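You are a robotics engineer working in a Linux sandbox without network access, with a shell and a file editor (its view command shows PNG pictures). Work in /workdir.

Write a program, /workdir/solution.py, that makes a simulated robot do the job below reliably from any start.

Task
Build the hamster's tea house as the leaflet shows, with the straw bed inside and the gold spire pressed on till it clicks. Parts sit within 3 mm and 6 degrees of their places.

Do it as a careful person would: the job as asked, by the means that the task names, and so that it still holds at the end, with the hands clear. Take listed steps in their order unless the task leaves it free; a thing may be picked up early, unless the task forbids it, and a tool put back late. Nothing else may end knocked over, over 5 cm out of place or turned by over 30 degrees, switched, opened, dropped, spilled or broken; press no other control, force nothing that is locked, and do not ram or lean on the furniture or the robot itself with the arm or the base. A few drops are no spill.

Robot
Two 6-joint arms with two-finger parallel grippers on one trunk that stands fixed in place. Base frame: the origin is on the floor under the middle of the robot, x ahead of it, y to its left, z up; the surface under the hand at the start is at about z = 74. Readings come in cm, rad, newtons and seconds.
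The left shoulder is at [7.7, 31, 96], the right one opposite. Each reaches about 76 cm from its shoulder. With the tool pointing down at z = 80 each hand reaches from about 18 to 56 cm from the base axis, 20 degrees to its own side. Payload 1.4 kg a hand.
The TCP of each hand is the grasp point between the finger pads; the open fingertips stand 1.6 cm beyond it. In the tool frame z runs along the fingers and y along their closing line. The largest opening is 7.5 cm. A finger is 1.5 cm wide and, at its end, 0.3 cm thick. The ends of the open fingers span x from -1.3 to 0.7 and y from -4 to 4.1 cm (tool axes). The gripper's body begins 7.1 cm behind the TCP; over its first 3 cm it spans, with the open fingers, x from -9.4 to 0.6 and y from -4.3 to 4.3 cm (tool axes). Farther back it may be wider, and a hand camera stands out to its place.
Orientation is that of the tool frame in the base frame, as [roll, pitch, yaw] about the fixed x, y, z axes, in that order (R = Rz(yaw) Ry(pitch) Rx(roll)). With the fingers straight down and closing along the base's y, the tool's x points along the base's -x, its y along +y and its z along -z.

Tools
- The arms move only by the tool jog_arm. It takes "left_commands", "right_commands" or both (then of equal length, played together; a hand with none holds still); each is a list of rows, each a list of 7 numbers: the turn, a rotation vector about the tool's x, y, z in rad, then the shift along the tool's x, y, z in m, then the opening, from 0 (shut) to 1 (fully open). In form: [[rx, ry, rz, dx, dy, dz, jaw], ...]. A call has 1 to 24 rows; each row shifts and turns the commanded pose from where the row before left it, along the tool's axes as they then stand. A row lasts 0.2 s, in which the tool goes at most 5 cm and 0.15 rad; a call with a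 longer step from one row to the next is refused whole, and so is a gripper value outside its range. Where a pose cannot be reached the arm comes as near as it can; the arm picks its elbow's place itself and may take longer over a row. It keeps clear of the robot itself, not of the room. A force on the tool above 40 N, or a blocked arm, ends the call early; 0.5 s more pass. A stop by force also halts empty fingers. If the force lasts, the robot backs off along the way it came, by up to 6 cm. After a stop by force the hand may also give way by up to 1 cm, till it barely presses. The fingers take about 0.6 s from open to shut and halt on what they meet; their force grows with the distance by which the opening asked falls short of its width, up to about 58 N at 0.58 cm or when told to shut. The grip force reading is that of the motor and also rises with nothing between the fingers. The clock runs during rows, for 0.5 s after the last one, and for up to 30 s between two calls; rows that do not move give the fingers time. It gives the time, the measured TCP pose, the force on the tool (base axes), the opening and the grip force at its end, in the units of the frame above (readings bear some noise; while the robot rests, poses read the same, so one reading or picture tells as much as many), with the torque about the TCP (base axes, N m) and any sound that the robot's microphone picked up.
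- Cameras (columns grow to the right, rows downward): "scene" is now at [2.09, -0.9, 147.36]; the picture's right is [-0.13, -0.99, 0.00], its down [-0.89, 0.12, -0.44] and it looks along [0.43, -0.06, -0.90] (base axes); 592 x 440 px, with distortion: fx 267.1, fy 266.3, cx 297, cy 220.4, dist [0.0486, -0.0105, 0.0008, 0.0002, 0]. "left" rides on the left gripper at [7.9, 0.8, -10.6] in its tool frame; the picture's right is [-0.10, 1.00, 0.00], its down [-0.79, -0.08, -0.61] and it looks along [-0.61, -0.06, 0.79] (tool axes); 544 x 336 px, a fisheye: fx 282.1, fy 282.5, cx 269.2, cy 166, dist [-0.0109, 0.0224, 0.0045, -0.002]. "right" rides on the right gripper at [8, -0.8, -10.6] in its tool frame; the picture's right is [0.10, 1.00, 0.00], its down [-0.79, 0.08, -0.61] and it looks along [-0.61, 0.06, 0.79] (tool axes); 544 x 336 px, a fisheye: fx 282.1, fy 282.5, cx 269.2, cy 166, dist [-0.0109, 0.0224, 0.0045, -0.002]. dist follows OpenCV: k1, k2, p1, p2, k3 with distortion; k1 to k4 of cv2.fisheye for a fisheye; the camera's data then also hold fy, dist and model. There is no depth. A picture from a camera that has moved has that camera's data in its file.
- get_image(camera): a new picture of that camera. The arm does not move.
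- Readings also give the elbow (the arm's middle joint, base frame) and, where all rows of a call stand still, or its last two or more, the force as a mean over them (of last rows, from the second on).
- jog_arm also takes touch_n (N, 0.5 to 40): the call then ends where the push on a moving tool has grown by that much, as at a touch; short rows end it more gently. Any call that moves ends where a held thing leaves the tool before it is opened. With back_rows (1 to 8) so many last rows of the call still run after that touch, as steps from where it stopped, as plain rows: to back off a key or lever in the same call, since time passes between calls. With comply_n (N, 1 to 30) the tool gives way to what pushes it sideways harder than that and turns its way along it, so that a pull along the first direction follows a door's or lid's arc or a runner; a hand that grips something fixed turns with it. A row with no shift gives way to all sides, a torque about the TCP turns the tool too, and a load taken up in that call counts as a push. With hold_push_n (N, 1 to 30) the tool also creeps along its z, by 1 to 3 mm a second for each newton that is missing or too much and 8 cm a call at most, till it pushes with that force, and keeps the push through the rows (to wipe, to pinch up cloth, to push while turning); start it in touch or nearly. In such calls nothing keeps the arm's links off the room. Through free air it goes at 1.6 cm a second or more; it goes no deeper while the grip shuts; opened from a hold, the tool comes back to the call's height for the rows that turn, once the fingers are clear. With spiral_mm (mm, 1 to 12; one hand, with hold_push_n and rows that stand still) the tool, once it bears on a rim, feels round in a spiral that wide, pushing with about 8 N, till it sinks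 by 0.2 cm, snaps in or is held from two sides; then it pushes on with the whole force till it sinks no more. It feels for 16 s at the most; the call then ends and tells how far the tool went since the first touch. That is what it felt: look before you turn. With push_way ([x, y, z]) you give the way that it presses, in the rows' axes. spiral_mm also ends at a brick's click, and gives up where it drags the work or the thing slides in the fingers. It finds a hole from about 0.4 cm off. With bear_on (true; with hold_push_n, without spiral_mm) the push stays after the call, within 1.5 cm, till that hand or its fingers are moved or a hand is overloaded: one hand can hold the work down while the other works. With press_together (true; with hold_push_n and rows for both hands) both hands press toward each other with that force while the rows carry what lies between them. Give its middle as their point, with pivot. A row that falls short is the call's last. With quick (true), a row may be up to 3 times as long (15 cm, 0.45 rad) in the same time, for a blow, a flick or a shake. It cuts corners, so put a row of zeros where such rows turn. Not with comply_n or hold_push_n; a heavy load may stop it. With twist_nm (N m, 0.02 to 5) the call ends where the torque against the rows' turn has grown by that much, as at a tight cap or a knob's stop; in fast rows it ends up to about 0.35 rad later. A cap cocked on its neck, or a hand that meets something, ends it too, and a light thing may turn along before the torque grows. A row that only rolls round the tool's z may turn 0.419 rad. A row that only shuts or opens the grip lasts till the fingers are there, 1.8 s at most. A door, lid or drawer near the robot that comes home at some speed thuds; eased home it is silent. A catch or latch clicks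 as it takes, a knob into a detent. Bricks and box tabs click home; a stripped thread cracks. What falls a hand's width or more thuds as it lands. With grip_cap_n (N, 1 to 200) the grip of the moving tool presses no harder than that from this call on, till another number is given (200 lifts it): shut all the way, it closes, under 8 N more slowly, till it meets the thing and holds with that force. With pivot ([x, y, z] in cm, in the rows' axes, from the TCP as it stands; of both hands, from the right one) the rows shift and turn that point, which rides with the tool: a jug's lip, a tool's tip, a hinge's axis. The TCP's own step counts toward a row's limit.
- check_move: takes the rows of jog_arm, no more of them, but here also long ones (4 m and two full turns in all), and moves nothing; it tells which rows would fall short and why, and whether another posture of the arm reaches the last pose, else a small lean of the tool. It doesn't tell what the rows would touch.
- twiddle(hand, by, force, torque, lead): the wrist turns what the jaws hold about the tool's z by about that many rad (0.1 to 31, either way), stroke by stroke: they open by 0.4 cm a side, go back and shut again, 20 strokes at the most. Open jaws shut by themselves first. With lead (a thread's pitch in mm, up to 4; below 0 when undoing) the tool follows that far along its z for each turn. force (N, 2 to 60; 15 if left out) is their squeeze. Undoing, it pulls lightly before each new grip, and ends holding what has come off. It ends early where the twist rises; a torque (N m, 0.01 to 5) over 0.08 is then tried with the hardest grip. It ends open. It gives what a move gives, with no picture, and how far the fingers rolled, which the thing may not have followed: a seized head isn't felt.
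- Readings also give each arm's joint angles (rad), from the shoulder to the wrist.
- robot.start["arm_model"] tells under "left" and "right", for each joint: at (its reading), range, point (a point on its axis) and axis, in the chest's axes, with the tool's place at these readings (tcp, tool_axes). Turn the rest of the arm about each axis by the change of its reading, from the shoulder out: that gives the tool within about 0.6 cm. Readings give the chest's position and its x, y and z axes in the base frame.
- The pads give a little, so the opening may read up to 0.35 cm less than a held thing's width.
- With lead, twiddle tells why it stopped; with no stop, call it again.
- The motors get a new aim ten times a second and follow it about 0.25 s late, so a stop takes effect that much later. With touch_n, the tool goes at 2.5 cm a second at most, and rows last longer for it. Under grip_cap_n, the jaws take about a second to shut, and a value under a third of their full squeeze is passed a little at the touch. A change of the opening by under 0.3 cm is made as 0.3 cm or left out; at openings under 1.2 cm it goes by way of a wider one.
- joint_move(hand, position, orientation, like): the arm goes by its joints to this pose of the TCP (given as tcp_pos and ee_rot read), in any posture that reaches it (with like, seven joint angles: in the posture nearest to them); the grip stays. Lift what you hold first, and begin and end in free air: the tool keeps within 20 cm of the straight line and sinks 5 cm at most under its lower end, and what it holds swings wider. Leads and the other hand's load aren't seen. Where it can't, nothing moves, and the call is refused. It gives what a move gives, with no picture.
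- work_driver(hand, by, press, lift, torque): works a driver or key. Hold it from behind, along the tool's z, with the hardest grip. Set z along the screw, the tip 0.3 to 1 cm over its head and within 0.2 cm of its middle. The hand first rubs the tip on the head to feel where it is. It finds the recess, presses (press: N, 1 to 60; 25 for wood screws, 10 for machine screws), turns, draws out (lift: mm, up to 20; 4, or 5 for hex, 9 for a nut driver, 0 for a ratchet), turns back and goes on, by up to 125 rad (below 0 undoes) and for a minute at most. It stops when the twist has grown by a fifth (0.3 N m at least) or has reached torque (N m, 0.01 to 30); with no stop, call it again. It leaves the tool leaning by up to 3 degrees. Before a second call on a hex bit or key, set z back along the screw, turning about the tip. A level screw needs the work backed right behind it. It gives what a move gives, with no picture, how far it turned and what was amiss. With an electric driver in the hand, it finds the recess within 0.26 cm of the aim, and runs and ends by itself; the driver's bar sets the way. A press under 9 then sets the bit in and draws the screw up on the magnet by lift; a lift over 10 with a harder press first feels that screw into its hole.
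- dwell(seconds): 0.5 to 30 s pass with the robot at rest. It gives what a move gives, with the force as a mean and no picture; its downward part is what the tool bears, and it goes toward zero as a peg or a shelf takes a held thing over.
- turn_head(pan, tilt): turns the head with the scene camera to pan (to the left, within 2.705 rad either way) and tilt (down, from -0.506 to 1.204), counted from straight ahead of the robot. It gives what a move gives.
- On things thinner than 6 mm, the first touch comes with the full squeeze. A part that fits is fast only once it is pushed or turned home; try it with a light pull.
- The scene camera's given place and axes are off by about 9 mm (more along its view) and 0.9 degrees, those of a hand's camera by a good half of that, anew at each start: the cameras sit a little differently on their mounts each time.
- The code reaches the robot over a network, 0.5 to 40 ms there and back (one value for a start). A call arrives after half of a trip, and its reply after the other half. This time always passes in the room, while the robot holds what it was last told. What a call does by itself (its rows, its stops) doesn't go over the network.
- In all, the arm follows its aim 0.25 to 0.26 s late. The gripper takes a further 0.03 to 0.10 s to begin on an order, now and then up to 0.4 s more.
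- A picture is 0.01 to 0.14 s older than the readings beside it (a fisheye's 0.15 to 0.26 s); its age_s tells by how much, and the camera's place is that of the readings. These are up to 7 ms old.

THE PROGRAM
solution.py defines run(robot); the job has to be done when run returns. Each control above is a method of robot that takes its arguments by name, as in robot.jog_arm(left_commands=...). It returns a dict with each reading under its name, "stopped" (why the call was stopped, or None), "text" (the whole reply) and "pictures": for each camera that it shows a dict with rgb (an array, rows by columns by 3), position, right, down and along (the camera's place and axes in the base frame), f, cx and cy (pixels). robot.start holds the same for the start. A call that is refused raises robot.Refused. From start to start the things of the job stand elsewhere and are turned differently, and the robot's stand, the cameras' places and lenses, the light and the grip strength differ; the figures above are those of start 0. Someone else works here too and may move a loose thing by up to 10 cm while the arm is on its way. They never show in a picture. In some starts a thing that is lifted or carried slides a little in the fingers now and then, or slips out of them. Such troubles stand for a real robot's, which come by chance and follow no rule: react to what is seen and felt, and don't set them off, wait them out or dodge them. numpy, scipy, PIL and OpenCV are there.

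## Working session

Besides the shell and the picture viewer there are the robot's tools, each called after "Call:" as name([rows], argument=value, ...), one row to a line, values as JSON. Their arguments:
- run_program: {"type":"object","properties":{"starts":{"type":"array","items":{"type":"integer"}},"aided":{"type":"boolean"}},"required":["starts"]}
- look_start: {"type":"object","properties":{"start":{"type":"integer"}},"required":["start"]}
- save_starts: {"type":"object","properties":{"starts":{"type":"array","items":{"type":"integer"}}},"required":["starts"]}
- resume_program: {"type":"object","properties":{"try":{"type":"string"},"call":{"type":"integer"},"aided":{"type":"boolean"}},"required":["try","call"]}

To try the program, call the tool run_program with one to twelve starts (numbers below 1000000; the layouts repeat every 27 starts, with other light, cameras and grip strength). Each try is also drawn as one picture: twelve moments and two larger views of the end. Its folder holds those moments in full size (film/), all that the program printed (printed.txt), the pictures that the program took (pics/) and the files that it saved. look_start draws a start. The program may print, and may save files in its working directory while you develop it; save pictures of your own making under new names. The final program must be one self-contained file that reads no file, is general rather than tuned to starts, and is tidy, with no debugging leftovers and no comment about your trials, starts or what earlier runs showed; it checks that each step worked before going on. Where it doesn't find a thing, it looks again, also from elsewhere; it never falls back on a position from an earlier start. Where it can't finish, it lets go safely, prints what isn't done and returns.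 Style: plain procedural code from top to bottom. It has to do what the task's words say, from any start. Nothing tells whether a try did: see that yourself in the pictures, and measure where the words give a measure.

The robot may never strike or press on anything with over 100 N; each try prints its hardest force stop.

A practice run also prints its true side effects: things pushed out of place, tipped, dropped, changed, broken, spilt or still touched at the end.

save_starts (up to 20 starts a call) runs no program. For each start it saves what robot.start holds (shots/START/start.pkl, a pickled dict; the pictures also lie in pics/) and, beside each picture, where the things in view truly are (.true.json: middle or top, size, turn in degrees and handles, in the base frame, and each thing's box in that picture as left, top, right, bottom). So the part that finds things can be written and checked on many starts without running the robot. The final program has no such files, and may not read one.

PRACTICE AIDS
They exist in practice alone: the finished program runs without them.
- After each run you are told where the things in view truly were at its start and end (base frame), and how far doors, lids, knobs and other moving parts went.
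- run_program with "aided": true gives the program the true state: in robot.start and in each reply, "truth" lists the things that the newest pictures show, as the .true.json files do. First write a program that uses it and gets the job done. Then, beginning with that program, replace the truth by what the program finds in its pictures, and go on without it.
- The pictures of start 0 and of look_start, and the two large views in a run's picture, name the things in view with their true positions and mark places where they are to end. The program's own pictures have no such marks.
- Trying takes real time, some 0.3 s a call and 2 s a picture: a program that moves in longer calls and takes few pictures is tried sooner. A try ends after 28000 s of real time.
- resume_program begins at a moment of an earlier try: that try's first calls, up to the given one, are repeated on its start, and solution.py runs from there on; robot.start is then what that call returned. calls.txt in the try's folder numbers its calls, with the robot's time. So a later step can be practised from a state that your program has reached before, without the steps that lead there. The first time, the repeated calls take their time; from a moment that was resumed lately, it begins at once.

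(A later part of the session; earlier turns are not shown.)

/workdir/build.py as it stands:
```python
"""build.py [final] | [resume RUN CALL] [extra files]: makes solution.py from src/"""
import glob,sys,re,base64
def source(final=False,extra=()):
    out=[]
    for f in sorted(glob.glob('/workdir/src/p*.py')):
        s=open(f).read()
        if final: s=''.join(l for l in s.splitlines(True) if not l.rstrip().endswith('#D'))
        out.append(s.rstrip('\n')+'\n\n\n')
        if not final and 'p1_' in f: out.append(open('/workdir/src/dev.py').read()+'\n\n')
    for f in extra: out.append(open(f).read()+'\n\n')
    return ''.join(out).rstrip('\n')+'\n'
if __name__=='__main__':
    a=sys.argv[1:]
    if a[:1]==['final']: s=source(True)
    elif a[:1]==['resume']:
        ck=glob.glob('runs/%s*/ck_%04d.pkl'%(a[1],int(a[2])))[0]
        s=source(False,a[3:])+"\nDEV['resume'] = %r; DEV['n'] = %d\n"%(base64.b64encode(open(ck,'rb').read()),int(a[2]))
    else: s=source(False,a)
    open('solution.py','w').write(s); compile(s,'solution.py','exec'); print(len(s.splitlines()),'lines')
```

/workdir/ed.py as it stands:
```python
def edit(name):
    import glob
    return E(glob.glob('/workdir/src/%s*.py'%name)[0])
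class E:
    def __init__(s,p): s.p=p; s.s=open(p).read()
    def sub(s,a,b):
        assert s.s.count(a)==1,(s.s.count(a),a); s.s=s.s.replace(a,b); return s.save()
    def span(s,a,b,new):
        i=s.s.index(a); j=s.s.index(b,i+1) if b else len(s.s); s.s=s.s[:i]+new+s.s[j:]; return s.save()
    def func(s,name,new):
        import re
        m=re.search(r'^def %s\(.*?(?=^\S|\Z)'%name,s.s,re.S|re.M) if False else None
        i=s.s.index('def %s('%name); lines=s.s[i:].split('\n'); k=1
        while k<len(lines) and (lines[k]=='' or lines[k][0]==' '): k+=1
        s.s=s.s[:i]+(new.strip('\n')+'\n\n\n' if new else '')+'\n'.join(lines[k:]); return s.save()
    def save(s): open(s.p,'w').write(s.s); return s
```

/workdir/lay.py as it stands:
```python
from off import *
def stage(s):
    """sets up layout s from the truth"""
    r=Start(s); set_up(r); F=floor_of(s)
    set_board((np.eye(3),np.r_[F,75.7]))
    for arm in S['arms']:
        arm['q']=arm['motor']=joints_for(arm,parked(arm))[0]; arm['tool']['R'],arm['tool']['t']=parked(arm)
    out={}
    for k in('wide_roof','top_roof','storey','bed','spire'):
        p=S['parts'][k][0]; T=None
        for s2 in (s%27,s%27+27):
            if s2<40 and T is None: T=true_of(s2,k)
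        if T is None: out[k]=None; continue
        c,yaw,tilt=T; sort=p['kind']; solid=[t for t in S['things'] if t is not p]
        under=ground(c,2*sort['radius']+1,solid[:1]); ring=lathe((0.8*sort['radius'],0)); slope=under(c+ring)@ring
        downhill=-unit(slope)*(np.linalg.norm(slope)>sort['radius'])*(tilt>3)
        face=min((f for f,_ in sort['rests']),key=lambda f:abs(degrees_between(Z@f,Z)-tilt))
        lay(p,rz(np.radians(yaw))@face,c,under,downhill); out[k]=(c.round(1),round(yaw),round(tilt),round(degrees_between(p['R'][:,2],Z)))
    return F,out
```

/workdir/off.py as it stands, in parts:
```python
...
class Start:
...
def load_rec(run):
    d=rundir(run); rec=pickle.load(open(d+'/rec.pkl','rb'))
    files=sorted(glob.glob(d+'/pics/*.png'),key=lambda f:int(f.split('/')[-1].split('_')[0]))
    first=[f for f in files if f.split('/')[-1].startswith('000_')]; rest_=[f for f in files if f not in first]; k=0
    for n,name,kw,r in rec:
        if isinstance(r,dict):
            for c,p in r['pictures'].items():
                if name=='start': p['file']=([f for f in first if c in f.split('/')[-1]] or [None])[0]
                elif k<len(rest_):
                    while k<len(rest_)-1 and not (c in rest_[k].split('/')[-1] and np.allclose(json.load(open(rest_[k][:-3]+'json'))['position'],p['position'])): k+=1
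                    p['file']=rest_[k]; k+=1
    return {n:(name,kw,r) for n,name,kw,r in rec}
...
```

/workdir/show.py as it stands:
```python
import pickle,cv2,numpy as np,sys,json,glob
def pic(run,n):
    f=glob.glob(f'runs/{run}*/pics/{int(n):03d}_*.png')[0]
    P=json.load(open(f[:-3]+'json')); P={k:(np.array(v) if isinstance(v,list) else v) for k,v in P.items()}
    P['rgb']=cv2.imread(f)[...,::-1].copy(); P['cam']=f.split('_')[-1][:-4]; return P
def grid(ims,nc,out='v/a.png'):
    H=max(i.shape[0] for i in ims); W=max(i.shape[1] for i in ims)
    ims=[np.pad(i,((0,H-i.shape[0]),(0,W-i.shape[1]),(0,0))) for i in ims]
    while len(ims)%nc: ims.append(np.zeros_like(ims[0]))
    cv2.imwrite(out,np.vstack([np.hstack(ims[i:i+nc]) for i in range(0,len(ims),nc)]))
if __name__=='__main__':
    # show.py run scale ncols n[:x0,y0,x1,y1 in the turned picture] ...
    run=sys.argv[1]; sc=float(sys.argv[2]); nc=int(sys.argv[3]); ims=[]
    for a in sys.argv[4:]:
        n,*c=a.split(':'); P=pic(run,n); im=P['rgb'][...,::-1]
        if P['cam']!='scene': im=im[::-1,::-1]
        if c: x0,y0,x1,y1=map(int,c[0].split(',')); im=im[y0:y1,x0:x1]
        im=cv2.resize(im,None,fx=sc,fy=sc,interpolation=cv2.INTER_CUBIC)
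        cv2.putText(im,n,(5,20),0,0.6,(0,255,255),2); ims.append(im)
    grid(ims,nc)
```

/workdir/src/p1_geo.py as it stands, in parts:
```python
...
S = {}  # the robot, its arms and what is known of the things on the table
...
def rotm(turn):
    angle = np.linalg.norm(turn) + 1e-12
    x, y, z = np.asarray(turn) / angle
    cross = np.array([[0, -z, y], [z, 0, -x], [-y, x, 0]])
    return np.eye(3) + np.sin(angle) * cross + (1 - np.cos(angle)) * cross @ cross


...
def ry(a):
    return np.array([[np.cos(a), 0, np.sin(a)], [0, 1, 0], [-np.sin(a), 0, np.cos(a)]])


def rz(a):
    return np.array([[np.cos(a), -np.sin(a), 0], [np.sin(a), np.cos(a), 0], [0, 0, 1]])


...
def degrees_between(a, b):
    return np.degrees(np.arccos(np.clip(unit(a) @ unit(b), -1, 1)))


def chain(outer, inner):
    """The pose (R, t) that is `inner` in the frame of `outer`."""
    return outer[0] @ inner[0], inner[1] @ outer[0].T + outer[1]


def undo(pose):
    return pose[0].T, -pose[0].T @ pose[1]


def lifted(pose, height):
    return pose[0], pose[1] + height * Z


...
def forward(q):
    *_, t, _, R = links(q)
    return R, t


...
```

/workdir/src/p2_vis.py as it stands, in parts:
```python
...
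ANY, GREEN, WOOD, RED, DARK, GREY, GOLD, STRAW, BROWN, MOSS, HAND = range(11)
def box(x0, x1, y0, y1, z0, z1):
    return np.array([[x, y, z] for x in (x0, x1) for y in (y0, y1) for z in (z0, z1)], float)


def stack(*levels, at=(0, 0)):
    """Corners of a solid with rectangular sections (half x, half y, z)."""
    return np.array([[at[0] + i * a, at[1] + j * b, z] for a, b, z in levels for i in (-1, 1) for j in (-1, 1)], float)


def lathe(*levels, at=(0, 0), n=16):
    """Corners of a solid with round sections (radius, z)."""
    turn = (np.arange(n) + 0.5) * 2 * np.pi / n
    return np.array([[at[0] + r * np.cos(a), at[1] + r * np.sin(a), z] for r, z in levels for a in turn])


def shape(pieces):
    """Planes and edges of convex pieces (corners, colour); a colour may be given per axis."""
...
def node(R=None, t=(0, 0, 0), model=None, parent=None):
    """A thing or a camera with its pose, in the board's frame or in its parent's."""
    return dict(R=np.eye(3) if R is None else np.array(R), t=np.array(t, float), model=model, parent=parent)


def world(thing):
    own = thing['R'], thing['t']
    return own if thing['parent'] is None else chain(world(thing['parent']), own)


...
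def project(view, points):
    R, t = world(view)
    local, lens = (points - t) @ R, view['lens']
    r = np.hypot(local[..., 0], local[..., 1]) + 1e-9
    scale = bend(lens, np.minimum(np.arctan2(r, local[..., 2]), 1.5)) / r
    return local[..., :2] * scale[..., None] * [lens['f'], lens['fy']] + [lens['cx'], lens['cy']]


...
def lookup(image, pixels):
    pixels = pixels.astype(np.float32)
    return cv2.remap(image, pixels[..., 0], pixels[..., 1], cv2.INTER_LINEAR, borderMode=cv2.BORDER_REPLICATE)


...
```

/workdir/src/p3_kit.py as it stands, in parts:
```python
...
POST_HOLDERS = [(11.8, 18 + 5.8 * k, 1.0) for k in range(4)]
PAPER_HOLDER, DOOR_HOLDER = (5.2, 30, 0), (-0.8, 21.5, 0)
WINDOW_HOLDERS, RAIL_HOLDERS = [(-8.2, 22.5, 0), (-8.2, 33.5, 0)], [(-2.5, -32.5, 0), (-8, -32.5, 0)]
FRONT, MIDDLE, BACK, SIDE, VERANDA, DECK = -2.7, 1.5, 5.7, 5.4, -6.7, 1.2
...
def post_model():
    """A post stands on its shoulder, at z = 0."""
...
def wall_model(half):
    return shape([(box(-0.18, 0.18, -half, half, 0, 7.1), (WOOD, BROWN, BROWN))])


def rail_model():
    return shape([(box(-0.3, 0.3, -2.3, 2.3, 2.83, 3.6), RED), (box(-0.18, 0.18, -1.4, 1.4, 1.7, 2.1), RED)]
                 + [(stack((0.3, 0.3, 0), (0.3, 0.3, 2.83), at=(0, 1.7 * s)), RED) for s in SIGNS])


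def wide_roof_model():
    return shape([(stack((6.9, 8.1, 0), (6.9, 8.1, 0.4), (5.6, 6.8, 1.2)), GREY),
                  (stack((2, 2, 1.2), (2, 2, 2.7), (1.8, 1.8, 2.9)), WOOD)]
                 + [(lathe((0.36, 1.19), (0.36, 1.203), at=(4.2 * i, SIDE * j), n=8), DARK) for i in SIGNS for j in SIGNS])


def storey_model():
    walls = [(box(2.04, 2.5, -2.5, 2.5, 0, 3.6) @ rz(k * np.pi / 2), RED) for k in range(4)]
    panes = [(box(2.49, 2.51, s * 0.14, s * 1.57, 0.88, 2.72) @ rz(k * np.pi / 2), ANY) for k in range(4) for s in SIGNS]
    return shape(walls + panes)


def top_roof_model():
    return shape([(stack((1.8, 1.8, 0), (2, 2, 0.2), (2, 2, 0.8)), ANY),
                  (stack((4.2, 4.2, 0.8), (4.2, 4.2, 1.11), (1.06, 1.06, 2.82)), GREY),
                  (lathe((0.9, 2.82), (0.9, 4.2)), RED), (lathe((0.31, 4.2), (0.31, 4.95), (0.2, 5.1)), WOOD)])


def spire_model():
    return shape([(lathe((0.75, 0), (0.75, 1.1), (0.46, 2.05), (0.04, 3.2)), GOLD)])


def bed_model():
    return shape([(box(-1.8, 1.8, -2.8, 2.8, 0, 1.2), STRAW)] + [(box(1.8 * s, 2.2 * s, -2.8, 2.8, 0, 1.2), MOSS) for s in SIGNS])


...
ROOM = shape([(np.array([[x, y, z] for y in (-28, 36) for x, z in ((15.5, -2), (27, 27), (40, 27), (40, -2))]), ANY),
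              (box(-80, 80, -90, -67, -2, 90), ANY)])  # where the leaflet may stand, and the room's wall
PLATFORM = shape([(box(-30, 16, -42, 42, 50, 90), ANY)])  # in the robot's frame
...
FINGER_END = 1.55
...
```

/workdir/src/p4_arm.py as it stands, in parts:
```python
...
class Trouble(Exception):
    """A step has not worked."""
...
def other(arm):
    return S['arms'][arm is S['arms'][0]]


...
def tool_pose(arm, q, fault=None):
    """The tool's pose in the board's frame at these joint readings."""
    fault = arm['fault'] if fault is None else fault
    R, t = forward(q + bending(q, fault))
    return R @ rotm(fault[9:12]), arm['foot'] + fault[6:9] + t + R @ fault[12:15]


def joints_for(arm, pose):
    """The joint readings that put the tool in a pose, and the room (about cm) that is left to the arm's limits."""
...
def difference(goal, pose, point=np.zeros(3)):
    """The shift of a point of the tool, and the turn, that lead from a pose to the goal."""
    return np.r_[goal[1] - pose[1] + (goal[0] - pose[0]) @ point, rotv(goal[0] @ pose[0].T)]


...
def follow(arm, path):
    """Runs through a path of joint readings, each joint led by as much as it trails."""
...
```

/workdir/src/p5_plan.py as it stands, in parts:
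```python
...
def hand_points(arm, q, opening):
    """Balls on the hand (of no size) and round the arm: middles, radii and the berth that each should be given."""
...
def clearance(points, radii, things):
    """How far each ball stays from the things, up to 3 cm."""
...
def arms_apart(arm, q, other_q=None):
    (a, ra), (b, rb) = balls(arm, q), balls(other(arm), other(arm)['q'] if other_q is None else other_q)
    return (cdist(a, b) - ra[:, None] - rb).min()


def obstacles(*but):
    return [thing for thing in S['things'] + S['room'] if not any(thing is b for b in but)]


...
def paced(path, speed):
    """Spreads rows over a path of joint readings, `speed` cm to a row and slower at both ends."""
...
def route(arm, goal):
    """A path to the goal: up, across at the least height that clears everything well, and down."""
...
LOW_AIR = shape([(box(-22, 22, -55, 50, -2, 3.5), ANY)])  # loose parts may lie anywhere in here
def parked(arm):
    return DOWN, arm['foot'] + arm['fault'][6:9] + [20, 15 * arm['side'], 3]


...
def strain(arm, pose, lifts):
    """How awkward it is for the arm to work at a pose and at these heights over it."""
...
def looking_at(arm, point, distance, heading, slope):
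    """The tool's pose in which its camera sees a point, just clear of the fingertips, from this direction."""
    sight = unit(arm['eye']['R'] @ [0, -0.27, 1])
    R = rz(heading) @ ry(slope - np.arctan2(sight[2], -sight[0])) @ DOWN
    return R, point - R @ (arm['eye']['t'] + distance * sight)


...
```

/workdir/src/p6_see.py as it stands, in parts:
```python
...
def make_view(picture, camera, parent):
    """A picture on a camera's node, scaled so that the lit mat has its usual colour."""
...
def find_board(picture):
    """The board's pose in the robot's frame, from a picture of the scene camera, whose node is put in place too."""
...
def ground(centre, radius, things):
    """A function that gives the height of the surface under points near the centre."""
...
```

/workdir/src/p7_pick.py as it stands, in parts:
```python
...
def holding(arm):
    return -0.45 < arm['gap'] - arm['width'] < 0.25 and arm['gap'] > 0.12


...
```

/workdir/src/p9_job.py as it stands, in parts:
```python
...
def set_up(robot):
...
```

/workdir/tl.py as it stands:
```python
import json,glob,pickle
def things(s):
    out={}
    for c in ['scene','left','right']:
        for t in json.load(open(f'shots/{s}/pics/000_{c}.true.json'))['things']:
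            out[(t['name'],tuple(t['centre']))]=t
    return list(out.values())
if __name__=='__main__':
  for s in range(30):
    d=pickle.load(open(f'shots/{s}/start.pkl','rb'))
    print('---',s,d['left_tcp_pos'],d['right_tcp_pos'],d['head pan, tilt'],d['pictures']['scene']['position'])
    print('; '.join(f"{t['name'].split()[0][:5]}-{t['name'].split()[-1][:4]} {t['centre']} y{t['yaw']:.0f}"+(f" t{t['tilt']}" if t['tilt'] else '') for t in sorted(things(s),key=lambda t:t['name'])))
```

```bash
cd /workdir; cat > /tmp/e.py <<'E'
import sys; sys.path.insert(0,'/workdir')
from ed import edit
e=edit('p3')
e.span('def kind(','TABLE = shape(','''def holds_of(grips):
    """All ways for the tool to point at the grips: its turns in the part's frame, with each grip's point, width and dislike."""
    holds = []
    for point, axis, width, dislike in grips:
        for closing in (axis, -axis):
            for angle in np.radians(np.arange(0, 360, 7.5)):
                along = rotm(closing * angle) @ (X if axis[2] else -Z)
                holds.append((np.array([np.cross(closing, along), closing, along]).T, point, width, dislike))
    return [np.array(column, float) for column in zip(*holds)]


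def kind(name, model, colour, turns, bites, grips, rests, holders=(), entry=0.0, rocks=0.0):
    """A sort of part, which looks alike in so many turns about its z and meets a seat first at its own height `entry`.
    A grip is a point, a closing axis, a width and a dislike; the fingertips reach beyond the point by one of the bites.
    A rest is a way to lie on the table, with its number of like turns. Holders are seats where it can wait.
    Let go at a tilt of up to `rocks`, it settles upright."""
    lo, hi = model['lo'].min(0), model['hi'].max(0)
    return dict(name=name, model=model, colour=colour, turns=turns, bites=bites, holds=holds_of(grips), rests=rests,
                holders=[(np.eye(3), np.array(at, float), 1.0) for at in holders], entry=entry * Z, rocks=rocks,
                skin=skin(model, 0.8), sole=skin(model, np.linalg.norm(hi - lo) / 28),
                middle=(lo + hi) / 2, radius=np.linalg.norm(hi - lo) / 2, span=hi[:2].max())


def wall_kind(half):
    grips = [((0, y, 6.2), X, 0.36, abs(y) / 5) for y in np.linspace(1.7 - half, half - 1.7, 5)]
    return kind('wall', wall_model(half), WOOD, 2, (1.2,), grips, [(LYING, 1)], [PAPER_HOLDER, DOOR_HOLDER] + WINDOW_HOLDERS)


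UPRIGHT, LYING = np.eye(3), ry(np.pi / 2)
POST_HOLES = [(BACK, -SIDE, DECK), (FRONT, -SIDE, DECK), (BACK, SIDE, DECK), (FRONT, SIDE, DECK)]
BED = kind('bed', bed_model(), STRAW, 2, (0.45, 0.3, 0.15),
           [((0, y, 1.0), X, 4.4, abs(y) / 2) for y in (0, -1.1, 1.1, -2, 2)]
           + [((x, 0, 1.0), Y, 5.6, abs(x) / 2) for x in (0, -0.8, 0.8, -1.5, 1.5)], [(UPRIGHT, 2)])
POST = kind('post', post_model(), RED, 4, (1.5, 0.6), [((0, 0, 5.4), axis, 1.8, 0) for axis in (X, Y)], [(LYING, 1)],
            POST_HOLDERS + POST_HOLES, entry=-1.0)
LONG_WALL, SHORT_WALL = wall_kind(4.85), wall_kind(3.65)
RAIL = kind('railing', rail_model(), RED, 2, (1.0, 0.6), [((0, 0, 3.2), X, 0.6, 0), ((0, 0, 3.2), Y, 4.6, 2)], [(LYING, 1)],
            RAIL_HOLDERS)
WIDE_ROOF = kind('wide roof', wide_roof_model(), GREY, 2, (0.7, 0.5, 0.3), [((0, 0, 2.3), axis, 4.0, 0) for axis in (X, Y)],
                 [(UPRIGHT, 2)])
STOREY = kind('storey', storey_model(), RED, 4, (1.2, 0.6), [((0, 0, 2.2), axis, 5.0, 0) for axis in (X, Y)],
              [(UPRIGHT, 4), (LYING, 1)], rocks=0.26)
TOP_ROOF = kind('pointed roof', top_roof_model(), GREY, 4, (0.6, 0.45, 0.3),
                [((0, 0, 3.7), rz(k * np.pi / 8)[0], 1.8, 0) for k in range(8)], [(UPRIGHT, 4)])
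SPIRE = kind('spire', spire_model(), GOLD, 12, (0.55, 0.4, 0.25), [((0, 0, 0.9), rz(k * np.pi / 6)[1], 1.5, 0) for k in range(6)],
             [(UPRIGHT, 12), (LYING, 1), (ry(1.88), 1)], rocks=0.26)

''')
e.sub("PLATFORM = shape([(box(-30, 16, -42, 42, 50, 90), ANY)])  # in the robot's frame","PLATFORM = shape([(box(-30, 17.7, -43, 43, 50, 91.5), ANY)])  # in the robot's frame, with the margin that it keeps")

e=edit('p4')
e.sub('''            anchor(arm)
            return False
    arm['aim'] = R0, t0
    return True
''','''            anchor(arm)
            break
    else:
        arm['aim'] = R0, t0
    if arm['held'] is not None and not holding(arm):
        raise Trouble('the %s has slipped from the fingers' % arm['held']['kind']['name'])
    return arm['aim'][1] is t0
''')
e.sub('''def anchor(arm):''','''def holding(arm):
    return -0.45 < arm['gap'] - arm['width'] < 0.25 and arm['gap'] > 0.12


def anchor(arm):''')
e.sub('''def joint_step(arm, goal, point, slack):''','''def joint_slopes(arm, point):
    """How a point of the tool shifts, and how the tool turns, with each joint."""
    pose = tool_pose(arm, arm['q'])
    return np.array([difference(tool_pose(arm, arm['q'] + 1e-4 * axis), pose, point) for axis in np.eye(6)]).T * 1e4


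def joint_step(arm, goal, point, slack):''')
e.sub('''    pose = tool_pose(arm, arm['q'])
    slopes = np.array([difference(tool_pose(arm, arm['q'] + 1e-4 * axis), pose, point) for axis in np.eye(6)]).T * 1e4
    scale''','''    pose, slopes = tool_pose(arm, arm['q']), joint_slopes(arm, point)
    scale''')
e.sub('''jaw=1.0, held=None,
                anchored=False,
                lag=''','''jaw=1.0, held=None,
                anchored=False, opening=7.5, lag=''')

e=edit('p5')
e.func('room_at','''
def platform(arm, q):
    """The robot's own body where the arm believes it to be, at these joint readings."""
    R, t = forward(q)
    return node(*chain(tool_pose(arm, q), undo((R, t + arm['foot']))), PLATFORM)


def room_at(arm, q, opening, things):
    """The clearance of the hand, and of what it holds, from these things."""
    points, radii, berth = hand_points(arm, q, opening)
    radii = radii + berth
    if arm['held'] is not None:
        R, t = chain(tool_pose(arm, q), (arm['held']['R'], arm['held']['t']))
        load = arm['held']['kind']['skin'] @ R.T + t
        points, radii = np.vstack([points, load]), np.r_[radii, np.zeros(len(load))]
    return min(clearance(points, radii, things).min(), 2 + clearance(points, radii, [platform(arm, q)]).min() * 2)
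''')
e.func('travel','''
def crosses(arm, path):
    """Whether a path comes too near to the other arm."""
    return min(arms_apart(arm, q) for q in path) < min(4, arms_apart(arm, arm['q']) - 0.5)


def travel(arm, goal):
    """Takes the tool to a pose in free air; the other arm makes way if it has to."""
    for _ in range(3):
        path = route(arm, goal)
        if path is not None and other(arm)['held'] is None and crosses(arm, path):
            park(other(arm))
        if path is None:
            raise Trouble('there is no free way for the %s hand' % arm['name'])
        if follow(arm, paced(path, 3.5)):
            if not arm['anchored']:
                anchor(arm)
            return
    raise Trouble('the %s arm was stopped on its way' % arm['name'])


def park(arm):
    if np.linalg.norm(arm['tool']['t'] - parked(arm)[1]) > 3:
        path = route(arm, parked(arm))
        if path is None or not follow(arm, paced(path, 3.5)):
            raise Trouble('the %s arm cannot withdraw' % arm['name'])
''')
e.sub('''    if best[0] < 0.7:
        raise Trouble('there is no free way for the %s hand' % arm['name'])
    return best[1]
''','''    return best[1] if best[0] > 0.7 else None
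''')
e.sub("across at the least height that clears everything well, and down.","across at the least height that clears everything well, and down. None if there is none.")
e.span('def strain(','def looking_at(','''def strain(arm, poses, height):
    """How awkward it is for the arm to work at these poses of the tool and at a height over them."""
    q, spare = joints_for(arm, poses)
    spare = np.minimum(spare, joints_for(arm, lifted(poses, height))[1])
    lean = np.degrees(np.arccos(np.clip(-poses[0][..., 2, 2], -1, 1)))
    cost = (np.maximum(lean - 15, 0) / 25) ** 2 + np.maximum(3 - spare, 0) ** 2 / 3 + np.maximum(poses[0][..., 2, 0], -0.2)
    return np.where((spare > 0.9) & (lean < 70), cost + q ** 2 @ [0, 0, 0, 0, 0.1, 0.05], np.inf)


def finger_room(arm, pose, part, width, around):
    """How cramped it is for the hand to come straight down on a part and shut, and the opening that is best for that."""
    path = [joints_for(arm, lifted(pose, height))[0] for height in (0, 1.5, 3, 5)]
    best = np.inf, None
    for slack in (2.2, 1.2, 0.8):
        room, opening = 2.5, min(width + slack, 7.5)
        for q, gap in [(path[0], width + 0.4)] + [(q, opening) for q in path]:
            points, radii, berth = hand_points(arm, q, gap)
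            room = min(room, (clearance(points, radii, around) / berth).min(), 3 * room_at(arm, q, gap, []) - 5)
            if room < 0.45 or clearance(points, radii, [part]).min() < 0.1:
                if gap < opening:
                    return best
                break
        else:
            best = min(best, (0.7 * (2.2 - slack) + 2.5 - room + 6 * max(1 - room, 0), opening))
            if room > 2:
                break
    return best


def grip_options(part, seats):
    """Each way (cost, arm, number of the hold, seat) to hold the part such that an arm reaches it and one of the seats."""
    sort, options = part['kind'], []
    turns, points, _, dislikes = sort['holds']
    poses = chain(world(part), (turns, points))
    for arm in S['arms']:
        first = strain(arm, poses, 4) + dislikes
        for failed, R in part['failures']:
            first += 2 * (failed is arm) * ((poses[0] * R).sum((1, 2)) > 2.8)
        numbers = np.flatnonzero(first < np.inf)
        for seat in seats:
            poses_there = chain(seat, (turns[numbers], points[numbers]))
            costs = first[numbers] + strain(arm, poses_there, seat[2] + 2.5) + seat[3] if len(seat) > 3 else first[numbers] + strain(arm, poses_there, seat[2] + 2.5)
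            if sort is SPIRE and seat[2]:
                costs[poses_there[0][:, 2, 2] > -0.76] = np.inf  # too oblique for pressing
            options += [(cost, arm, number, seat) for cost, number in zip(costs, numbers) if cost < np.inf]
    return sorted(options, key=lambda option: option[0])


def plan_grip(part, seats, worst=np.inf):
    """The best grip with room for the fingers at both ends: `hold` is the tool's pose in the part's frame."""
    sort, best, around, known = part['kind'], None, obstacles(part, part.get('for')), {}
    for cost, arm, number, seat in grip_options(part, seats)[:1500]:
        if cost >= worst:
            break
        R, point, width, _ = (column[number] for column in sort['holds'])
        for bite in sort['bites']:
            hold, key = (R, point - (FINGER_END - bite) * R[:, 2]), (arm['name'], number, bite)
            if key not in known:
                known[key] = finger_room(arm, chain(world(part), hold), part, width, around)
            total = cost + known[key][0] + 1.5 * (1 - bite / sort['bites'][0])
            if total < worst:
                total += 0.6 * finger_room(arm, chain(seat, hold), node(*seat[:2], sort['model']), width, around)[0]
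            if total < worst:
                worst = total
                best = dict(arm=arm, hold=hold, point=point, width=width, opening=known[key][1], seat=seat, cost=total)
    return best


def seats_at(sort, pose, depth):
    """A seat is a pose of the part and how deep it goes in there. These are all that look alike."""
    return [(pose[0] @ rz(2 * np.pi * k / sort['turns']), pose[1], depth) for k in range(sort['turns'])]


def on_mat(sort, R, spot):
    """The pose of a part that is turned so and touches the mat, with its middle over a spot."""
    t = spot - R @ sort['middle']
    return R, t - (sort['model']['points'] @ R[2] + t[2]).min() * Z


def stations(part):
    """Where a part can be set down to be gripped anew: the pose that it then has, and the seats that lead to it."""
    sort, found = part['kind'], []
    others = [thing for thing in S['things'] if thing is not part and thing is not part.get('for') and thing['parent'] is None]
    for R, t, depth in sort['holders']:
        if clearance(sort['skin'] + t, 0 * sort['skin'][:, 0], others[2:]).min() > 0.3:
            found.append(((R, t), seats_at(sort, (R, t), depth)))
    if found and np.any([np.allclose(world(part)[0][2], Z, atol=0.2)]):
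        return found
    under, disc = ground(np.zeros(3), 42, others), lathe(*[(r, 0) for r in np.linspace(0.3, sort['radius'] + 0.7, 8)], n=32)
    spots = [np.array([x, y, 0.0]) for x in np.arange(-12, 13, 4) for y in np.arange(-36, 37, 4)]
    spots = [spot for spot in spots if np.abs(under(np.clip(spot + disc, -42, 42))).max() < 0.1]
    spots.sort(key=lambda spot: abs(abs(spot[1]) - 14) + 0.5 * abs(spot[0] + 6))
    for spot in spots[:8] + spots[8:32:4]:
        for face, turns in sort['rests'][:2]:
            for yaw in np.arange(0, 2 * np.pi / turns - 0.01, np.pi / 4):
                pose = on_mat(sort, rz(yaw) @ face, spot)
                seats = seats_at(sort, pose, 0)
                for tilt in (-sort['rocks'], sort['rocks']) if face is UPRIGHT and sort['rocks'] else ():
                    seats += [(*on_mat(sort, R @ ry(tilt), spot), 0) for R, _, _ in seats[:sort['turns']]]
                found.append((pose, seats))
    return found


def plan_move(part, seats, stops):
    """The first grip of the easiest way to one of the seats, with so many stops at most to grip the part anew."""
    best = plan_grip(part, seats) if stops == 0 else plan_move(part, seats, stops - 1)
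    if stops == 0 or best is not None and (best['cost'] < 6 or stops > 1):
        return best
    ways = []
    for pose, leading in stations(part):
        there = dict(part, R=pose[0], t=pose[1], failures=[], **{'for': part.get('for', part)})
        first, second = grip_options(part, leading), grip_options(there, seats)
        if first and (second or stops > 1):
            ways.append((first[0][0] + (second[0][0] if second else 0), there, leading))
    for least, there, leading in sorted(ways, key=lambda way: way[0])[:20]:
        worst = np.inf if best is None else best['cost'] - 3
        first = plan_grip(part, leading, worst) if least < worst else None
        second = first and plan_move(there, seats, stops - 1)
        if second and first['cost'] + second['cost'] < worst:
            best = dict(first, cost=first['cost'] + second['cost'] + 3)
            if stops > 1:
                break
    return best


''')
e.sub("costs = first[numbers] + strain(arm, poses_there, seat[2] + 2.5) + seat[3] if len(seat) > 3 else first[numbers] + strain(arm, poses_there, seat[2] + 2.5)","costs = first[numbers] + strain(arm, poses_there, seat[2] + 2.5)")
e.sub("if found and np.any([np.allclose(world(part)[0][2], Z, atol=0.2)]):","if found and world(part)[0][2, 2] > 0.9:")
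e.sub('''        if cost < least and room_at(arm, q, 7.5, obstacles() + [node(model=LOW_AIR)]) > 2.2:
            best, least = pose, cost
''','''        if cost < least and room_at(arm, q, 7.5, obstacles() + [node(model=LOW_AIR)]) > 2.2:
            path = [] if other_q is None else route(arm, pose)
            if other_q is None or path is not None and not crosses(arm, path):
                best, least = pose, cost
''')
e=edit('p9')
e.sub("fixed=at is not None)","fixed=at is not None, failures=[])")
e.sub("node(model=ROOM), node(R, t, PLATFORM)]","node(model=ROOM)]")
e.func('park','').func('seats_at','')
e.func('steps','''
def steps():
    """The leaflet's steps: a part, what it goes on (the board if nothing is named), its turn and place on that, and how deep."""
    parts = S['parts']
    todo = [(parts['bed'][0], None, 0, (MIDDLE, 0, DECK), 0.3)]
    todo += [(post, None, 0, at, 1.0) for post, at in zip(parts['posts'], POST_HOLES)]
    todo += [(parts['paper'][0], None, 0, (BACK, 0, DECK), 7.2)]
    todo += [(wall, None, np.pi / 2, (MIDDLE, y, DECK), 7.2) for wall, y in zip(parts['windows'], (-SIDE, SIDE))]
    todo += [(parts['doorway'][0], None, 0, (FRONT, 0, DECK), 7.2)]
    todo += [(rail, None, 0, (VERANDA, y, 0.2), 1.0) for rail, y in zip(parts['railings'], (5, -5))]
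    return todo + [(parts['wide_roof'][0], None, 0, (MIDDLE, 0, DECK + 7.2), 1.0),
                   (parts['storey'][0], parts['wide_roof'][0], 0, (0, 0, 1.2), 1.7),
                   (parts['top_roof'][0], parts['storey'][0], 0, (0, 0, 2.8), 0.8),
                   (parts['spire'][0], parts['top_roof'][0], 0, (0, 0, 4.2), 0.9)]
''')
E
python3 /tmp/e.py; cat > t8.py <<'E'
from lay import *
def desc(part,plan): return '%s%d/%d'%(plan['arm']['name'][0],degrees_between((world(part)[0]@plan['hold'][0])[:,2],-Z),degrees_between((plan['seat'][0]@plan['hold'][0])[:,2],-Z))
for s in map(int,sys.argv[1:]):
    F,out=stage(s); o='%2d F%s '%(s,F)
    for k in range(15):
        part,base,yaw,at,depth=steps()[k]
        seat=chain(world(base or node()),(rz(yaw),np.array(at,float))); seats=seats_at(part['kind'],seat,depth); t0=time.time(); o+=' '
        for hop in range(4):
            plan=plan_move(part,seats,2)
            if plan is None: o+='%s:NONE'%part['kind']['name'][:4]; break
            o+=desc(part,plan)
            if any(plan['seat'] is x for x in seats): break
            o+='(%.0f)>'%plan['cost']; R,t=plan['seat'][:2]
            if 0.9<R[2,2]<.99: R=rotm(np.cross(R[:,2],Z)/np.sin(.26)*.26)@R; t=t*[1,1,0]
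            part['R'],part['t']=R,t
        if plan and plan['cost']>6: o+='(%.0f)'%plan['cost']
        if time.time()-t0>3: o+='[%ds]'%(time.time()-t0)
        part['R'],part['t']=seat
    print(o,flush=True)
E
(timeout 560 python3 t8.py $(seq 0 13) > v/o1.txt 2>&1 &  timeout 560 python3 t8.py $(seq 14 26) > v/o2.txt 2>&1; wait; cat v/o1.txt v/o2.txt)
```

```text
 0 F[37.3, -4.0]  l15/15 l30/30 l15/15 l15/15 l15/15 l22/22 r22/22 l15/15 l15/15 r15/15 r15/15 r15/15 r0/0 r15/15 r52/37(6)[9s]
 1 F[42.3, 1.0]  l15/15(7)>l7/7[56s] l30/30 l15/15 l15/15 l15/15 l30/30 l22/22 l15/15 l15/15 r15/15 r15/15 r15/15 r12/22 r22/22 r22/52(7)>l22/22[19s]
 2 F[52.3, 6.0]  l16/7 l37/37 l30/30 l30/30 l37/37 wall:NONE l37/37 l22/22 l30/30 r37/37 r15/15 r45/45 r39/45 l30/30 r22/22(11)>l52/37(6)[24s]
 3 F[47.3, 1.0]  l10/15 l37/37 l22/22 l22/22 l22/22 l45/45 l30/30 l22/22 l22/22 r15/15 r15/15 r30/30 r12/30 r30/30 r22/52(8)>l30/30[26s]
 4 F[42.3, 11.0]  r5/37 l15/15 l15/15 l15/15 l15/15 l15/15 l15/15 l15/15 l15/15 r22/22 r15/15 l30/30 r37/37 l15/15 r23/30(5)>l15/15[8s]
 5 F[42.3, 6.0]  l15/15 l22/22 l15/15 l15/15 l15/15 l22/22 l15/15 l15/15 l15/15 r15/15 r15/15 r30/30 r30/30 l15/15 r30/45(7)>l15/15[21s]
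 6 F[37.3, -9.0]  bed:NONE[44s] l37/37 l22/22 l15/15 l15/15 l30/30 r15/15 l15/15 r22/22 r15/15 r15/15 r15/15 r15/15 r15/15 spir:NONE[14s]
 7 F[47.3, 6.0]  l15/15 l30/30 l22/22 l22/22 l22/22 l37/37 l30/30 l15/15 l15/15 r22/22 r15/15 r37/37 r37/37 l22/22 r9/22(10)>l52/37[17s]
 8 F[42.3, -4.0]  l15/15 l37/37 l22/22 l15/15 l15/15 l37/37 r30/30 l15/15 l15/15 r15/15 r15/15 r15/15 r37/37(5)>r15/15[3s] r15/15 r32/15(10)>r52/37[15s]
 9 F[47.3, -9.0]  r22/22 l30/30(3)>r15/15 l37/37 l37/37 l22/22 l59/59(8) r30/30 l30/30 l37/37 r15/15 r15/15 r22/22 r26/15 r22/22 r22/22(11)>r15/60(7)>r22/22[53s]
10 F[42.3, 6.0]  l0/0 l22/22 l15/15 l15/15 l15/15 l22/22 l15/15 l15/15 l15/15 r15/15 r15/15 r30/30 r12/30 l15/15 spir:NONE[34s]
11 F[47.3, -4.0]  l30/30 l30/30(3)>r22/22 l30/30 l30/30 l22/22 l52/52 r37/37 l22/22 l30/30 r15/15 r15/15 r22/22 r26/45 r22/22 r15/15(11)>r15/60(8)>r22/22[55s]
12 F[42.3, -9.0]  l22/22 l22/22(2)>r15/15 l30/30 l22/22 l15/15 l45/45 r22/22 l22/22 l22/22 r15/15 r15/15 r15/15 r15/15 r15/15 r30/45(7)>r7/7[10s]
13 F[47.3, 6.0]  l15/15 l30/30 l22/22 l22/22 l22/22 l37/37 l30/30 l15/15 l15/15 r22/22 r15/15 r37/37 r30/37 l22/22 spir:NONE[12s]
14 F[47.3, 11.0]  l15/15 l22/22 l22/22 l22/22 l30/30 l30/30 l22/22 l15/15 l15/15 r37/37 r15/15 r45/45 r36/45 l15/15 r22/52(7)>l22/22[22s]
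15 F[47.3, -4.0]  r15/15 l30/30(3)>r22/22 l30/30 l30/30 l22/22 l52/52 r37/37 l22/22 l30/30 r15/15 r15/15 r22/22 r23/22 r22/22 r22/52(7)>r22/22[21s]
16 F[47.3, 6.0]  l15/15 l30/30 l22/22 l22/22 l22/22 l37/37 l30/30 l15/15 l15/15 r22/22 r15/15 r37/37 r18/37 l22/22 r8/22(10)>l52/37[20s]
17 F[47.3, 6.0]  l7/7[3s] l30/30 l22/22 l22/22 l22/22 l37/37 l30/30 l15/15 l15/15 r22/22 r15/15 r37/37 r30/52 l22/22 l7/7(9)>l52/37[23s]
18 F[42.3, -4.0]  r0/0 l37/37 l22/22 l15/15 l15/15 l37/37 r30/30 l15/15 l15/15 r15/15 r15/15 r15/15 r15/15 r15/15 spir:NONE[29s]
19 F[47.3, -4.0]  r30/30 l30/30(3)>r22/22 l30/30 l30/30 l22/22 l52/52 r37/37 l22/22 l30/30 r15/15 r15/15 r22/22 r22/22 r22/22 r3/52(7)>r22/22[32s]
20 F[47.3, -9.0]  r30/30 l30/30(3)>r15/15 l37/37 l37/37 l22/22 l59/59(8) r30/30 l30/30 l37/37 r15/15 r15/15 r22/22 r15/15 r22/22 r45/30(7)>r22/22[21s]
21 F[52.3, 6.0]  l22/22 l37/37 l30/30 l30/30 l37/37 wall:NONE l37/37 l22/22 l30/30 r37/37 r15/15 r45/45 l37/37 l30/30 r37/37(8)>l30/30[21s]
22 F[42.3, -4.0]  l15/15 l37/37 l22/22 l15/15 l15/15 l37/37 r30/30 l15/15 l15/15 r15/15 r15/15 r15/15 r15/15 r15/15 r22/52(7)>r22/22[26s]
23 F[47.3, 11.0]  l15/15 l22/22 l22/22 l22/22 l30/30 l30/30 l22/22 l15/15 l15/15 r37/37 r15/15 r45/45 r45/45 l15/15 l30/30(12)>r22/52(7)>l22/22[60s]
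24 F[37.3, -9.0]  r22/22 l37/37 l22/22 l15/15 l15/15 l30/30 r15/15 l15/15 r22/22 r15/15 r15/15 r15/15 r22/7 r0/0 r30/45(8)>r7/7[15s]
25 F[42.3, 11.0]  l0/0 l15/15 l15/15 l15/15 l15/15 l15/15 l15/15 l15/15 l15/15 r22/22 r15/15 r37/37 l15/15 l15/15 r45/45(19)>r22/52(7)>l7/7[64s]
26 F[52.3, 6.0]  l22/22 l37/37 l30/30 l30/30 l37/37 wall:NONE l37/37 l22/22 l30/30 r37/37 r15/15 r52/52(6) r45/45 l30/30 r15/60(9)>l30/30[22s]
```

```bash
cd /workdir; cat > t13.py <<'E'
from off import *
ims=[]
for s in map(int,sys.argv[1:]):
    r=Start(s); set_up(r); b=find_board(r.start['pictures']['scene']); v=make_view(r.start['pictures']['scene'],'scene',S['scene'])
    P=np.stack(np.meshgrid(np.arange(32,-22,-.125),np.arange(44,-46,-.125),[0],indexing='ij'),-1)[:,:,0]
    im=lookup(v['rgb'],project(v,P)).clip(0,255).astype('u1')[...,::-1].copy()
    for x in(15,20): cv2.line(im,(0,(32-x)*8),(12,(32-x)*8),(0,255,255),1)
    cv2.putText(im,str(s),(5,20),0,.7,(0,255,255),2); ims.append(im)
grid(ims,2)
E
python3 t13.py 6 13 18 19 10 2
```

```text
(no output)
```

View /workdir/v/a.png

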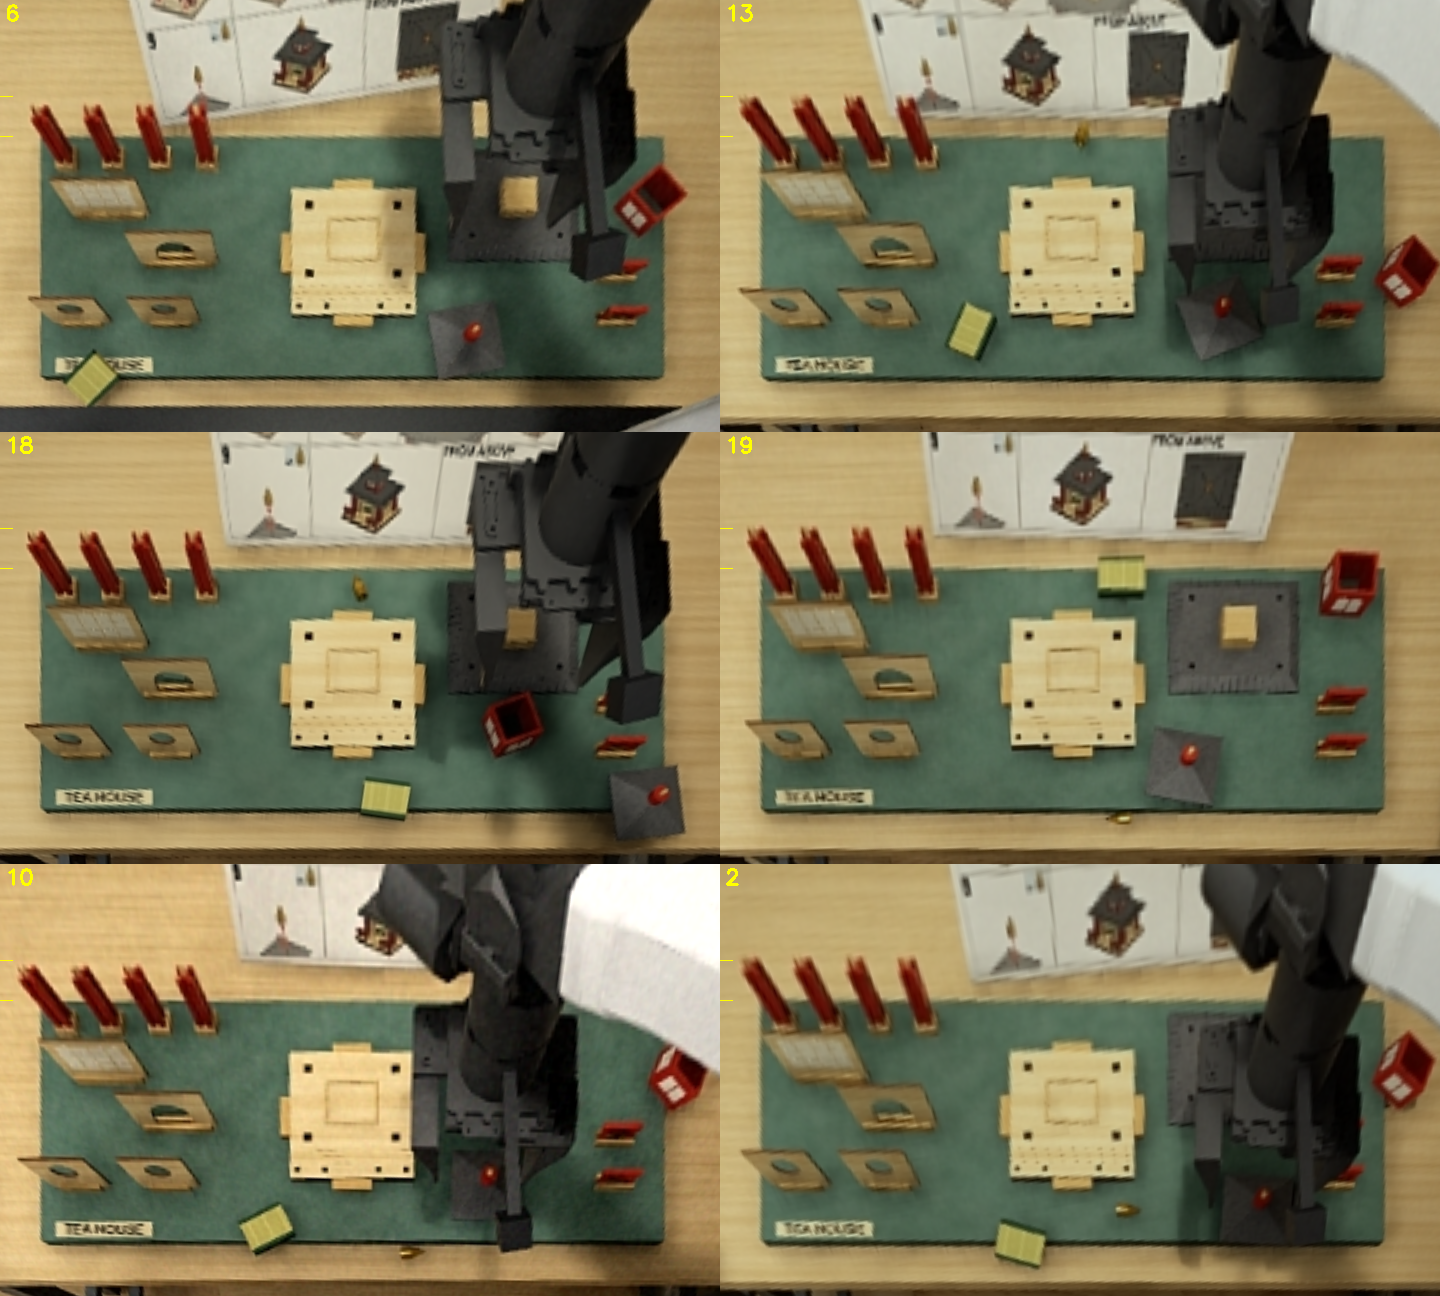

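```bash
cd /workdir; cat > t9.py <<'E'
from lay import *
for s in (2,):
    F,out=stage(s); print(s,F)
    for p,at in zip(S['parts']['posts'],POST_HOLES): p['t']=np.array(at)
    S['parts']['bed'][0].update(R=np.eye(3),t=np.array([1.5,0,1.2]))
    part=S['parts']['paper'][0]; around=obstacles(part)
    for arm in S['arms']:
      for sg in (1,-1):
        for ang in np.arange(-82.5,83,7.5):
          for y0 in(-3.3,0,3.3):
            closing=sg*X; along=rotm(closing*np.radians(ang))@-Z; R=np.array([np.cross(closing,along),closing,along]).T; hold=R,np.array([0,y0,6.4])-.6*along
            seat=(np.eye(3),np.array([BACK,0,DECK]))
            sp=[joints_for(arm,lifted(chain(seat,hold),h))[1] for h in(3,7.5,9.2)]
            if min(sp)<.3: continue
            rel=[h for h in(0,.6,1.2,2,3,4,5) if finger_room(arm,lifted(chain(seat,hold),h),node(*lifted(seat,h),part['model']),.36,around)[0]<9][:1]
            o=''
            for nm,at in(('P',PAPER_HOLDER),('D',DOOR_HOLDER),('W1',WINDOW_HOLDERS[0]),('W2',WINDOW_HOLDERS[1]),('F',(FRONT,0,DECK))):
                for k in(0,1):
                    P=(rz(k*np.pi),np.array(at,float)); s2=min(joints_for(arm,lifted(chain(P,hold),h))[1] for h in(0,3))
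                    if s2>.5:
                        ar=[t for t in around if np.linalg.norm(t['t']-at)>.1]
                        o+=' %s%d:%.1f/%.1f'%(nm,k,s2,finger_room(arm,chain(P,hold),node(*P,part['model']),.36,ar)[0])
            print(arm['name'],sg,ang,y0,'xup %.1f'%R[2,0],np.round(sp,1),'release',rel,o)
E
python3 t9.py
```

```text
2 [52.3, 6.0]
left 1 -82.5 -3.3 xup -1.0 [3.4 3.4 3.4] release []  F0:4.1/inf
left 1 -82.5 0 xup -1.0 [2.5 2.5 2.5] release [3]  F0:2.9/inf
left 1 -82.5 3.3 xup -1.0 [1.7 1.7 1.7] release [3]  F0:1.8/inf
left 1 -75.0 -3.3 xup -1.0 [4.8 4.1 3.8] release [0.6]  W21:4.0/inf F0:6.0/inf
left 1 -75.0 0 xup -1.0 [4.4 3.7 3.3] release [2]  F0:5.1/inf
left 1 -75.0 3.3 xup -1.0 [3.6 2.8 2.4] release [2]  F0:4.3/inf
left 1 -67.5 -3.3 xup -0.9 [3.2 2.3 1.9] release [0]  D0:0.6/1.0 W21:6.5/inf F0:8.3/4.6
left 1 -67.5 0 xup -0.9 [3.1 2.2 1.7] release [1.2]  W21:3.3/inf F0:7.5/inf
left 1 -67.5 3.3 xup -0.9 [2.7 1.7 1.3] release [2]  F0:6.9/inf
left 1 -60.0 0 xup -0.9 [2.  0.9 0.4] release [0.6]  D0:0.9/0.0 W21:6.2/inf F0:10.1/inf
left -1 45.0 0 xup 0.7 [1.7 0.9 0.5] release [3]  D0:4.1/0.0 D1:0.6/inf W10:8.2/inf W11:6.2/inf W20:0.5/0.0 W21:13.4/inf F0:4.1/inf
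left -1 45.0 3.3 xup 0.7 [1.6 0.8 0.4] release [3]  D0:2.1/0.0 W10:6.0/inf W11:4.0/inf W21:11.2/inf F0:6.1/inf
left -1 52.5 -3.3 xup 0.8 [2.2 1.6 1.3] release []  D0:4.7/0.0 D1:1.3/inf W10:9.0/inf W11:6.7/inf W20:0.6/0.0 W21:11.8/inf F0:1.8/inf
left -1 52.5 0 xup 0.8 [2.2 1.6 1.3] release [4]  D0:2.9/0.0 W10:6.5/inf W11:4.2/inf W21:12.1/inf F0:4.0/inf
left -1 52.5 3.3 xup 0.8 [2.  1.4 1.1] release [3]  W10:4.0/inf W11:1.7/inf W21:10.1/inf F0:6.3/inf
left -1 60.0 -3.3 xup 0.9 [2.1 2.1 2.1] release []  D0:3.7/inf W10:7.0/inf W11:4.4/inf W21:9.3/inf F0:0.8/inf
left -1 60.0 0 xup 0.9 [2.8 2.3 2.1] release [5]  W10:4.2/inf W11:1.7/inf W21:9.7/inf F0:3.5/inf
left -1 60.0 3.3 xup 0.9 [2.3 1.9 1.6] release [4]  W10:1.4/inf W21:8.3/inf F0:6.3/inf
left -1 67.5 -3.3 xup 0.9 [0.5 0.5 0.5] release []  D0:0.6/inf W10:4.2/inf W11:1.4/inf W21:6.8/inf
left -1 67.5 0 xup 0.9 [3.3 3.1 2.9] release []  W10:1.1/inf W21:7.4/inf F0:2.3/inf
left -1 67.5 3.3 xup 0.9 [2.6 2.4 2.2] release [4]  W21:5.7/inf F0:5.9/inf
left -1 75.0 0 xup 1.0 [0.9 0.9 0.9] release []  W21:5.3/inf
left -1 75.0 3.3 xup 1.0 [3.  3.  2.9] release [4]  W21:1.6/inf F0:4.0/inf
left -1 82.5 3.3 xup 1.0 [1.2 1.2 1.2] release [5] 
right -1 -82.5 -3.3 xup -1.0 [5.1 5.1 5.1] release [4]  D0:1.5/inf W10:6.2/inf F0:6.1/inf
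right -1 -82.5 0 xup -1.0 [5.  4.8 4.7] release [3]  W10:3.8/inf F0:7.4/inf
right -1 -82.5 3.3 xup -1.0 [3.9 3.7 3.6] release []  W10:1.4/inf F0:8.5/inf
right -1 -75.0 -3.3 xup -1.0 [4.3 3.8 3.4] release [3]  D0:0.7/inf W10:5.5/inf F0:7.7/inf
right -1 -75.0 0 xup -1.0 [3.6 3.1 2.8] release [2]  W10:3.1/inf F0:8.7/inf
right -1 -75.0 3.3 xup -1.0 [2.6 2.1 1.8] release [0.6]  W10:0.6/inf F0:9.8/inf
right -1 -67.5 -3.3 xup -0.9 [2.6 1.8 1.4] release [2]  W10:4.0/inf F0:9.7/inf
right -1 -67.5 0 xup -0.9 [1.9 1.1 0.7] release [1.2]  W10:1.6/inf F0:9.9/inf
```

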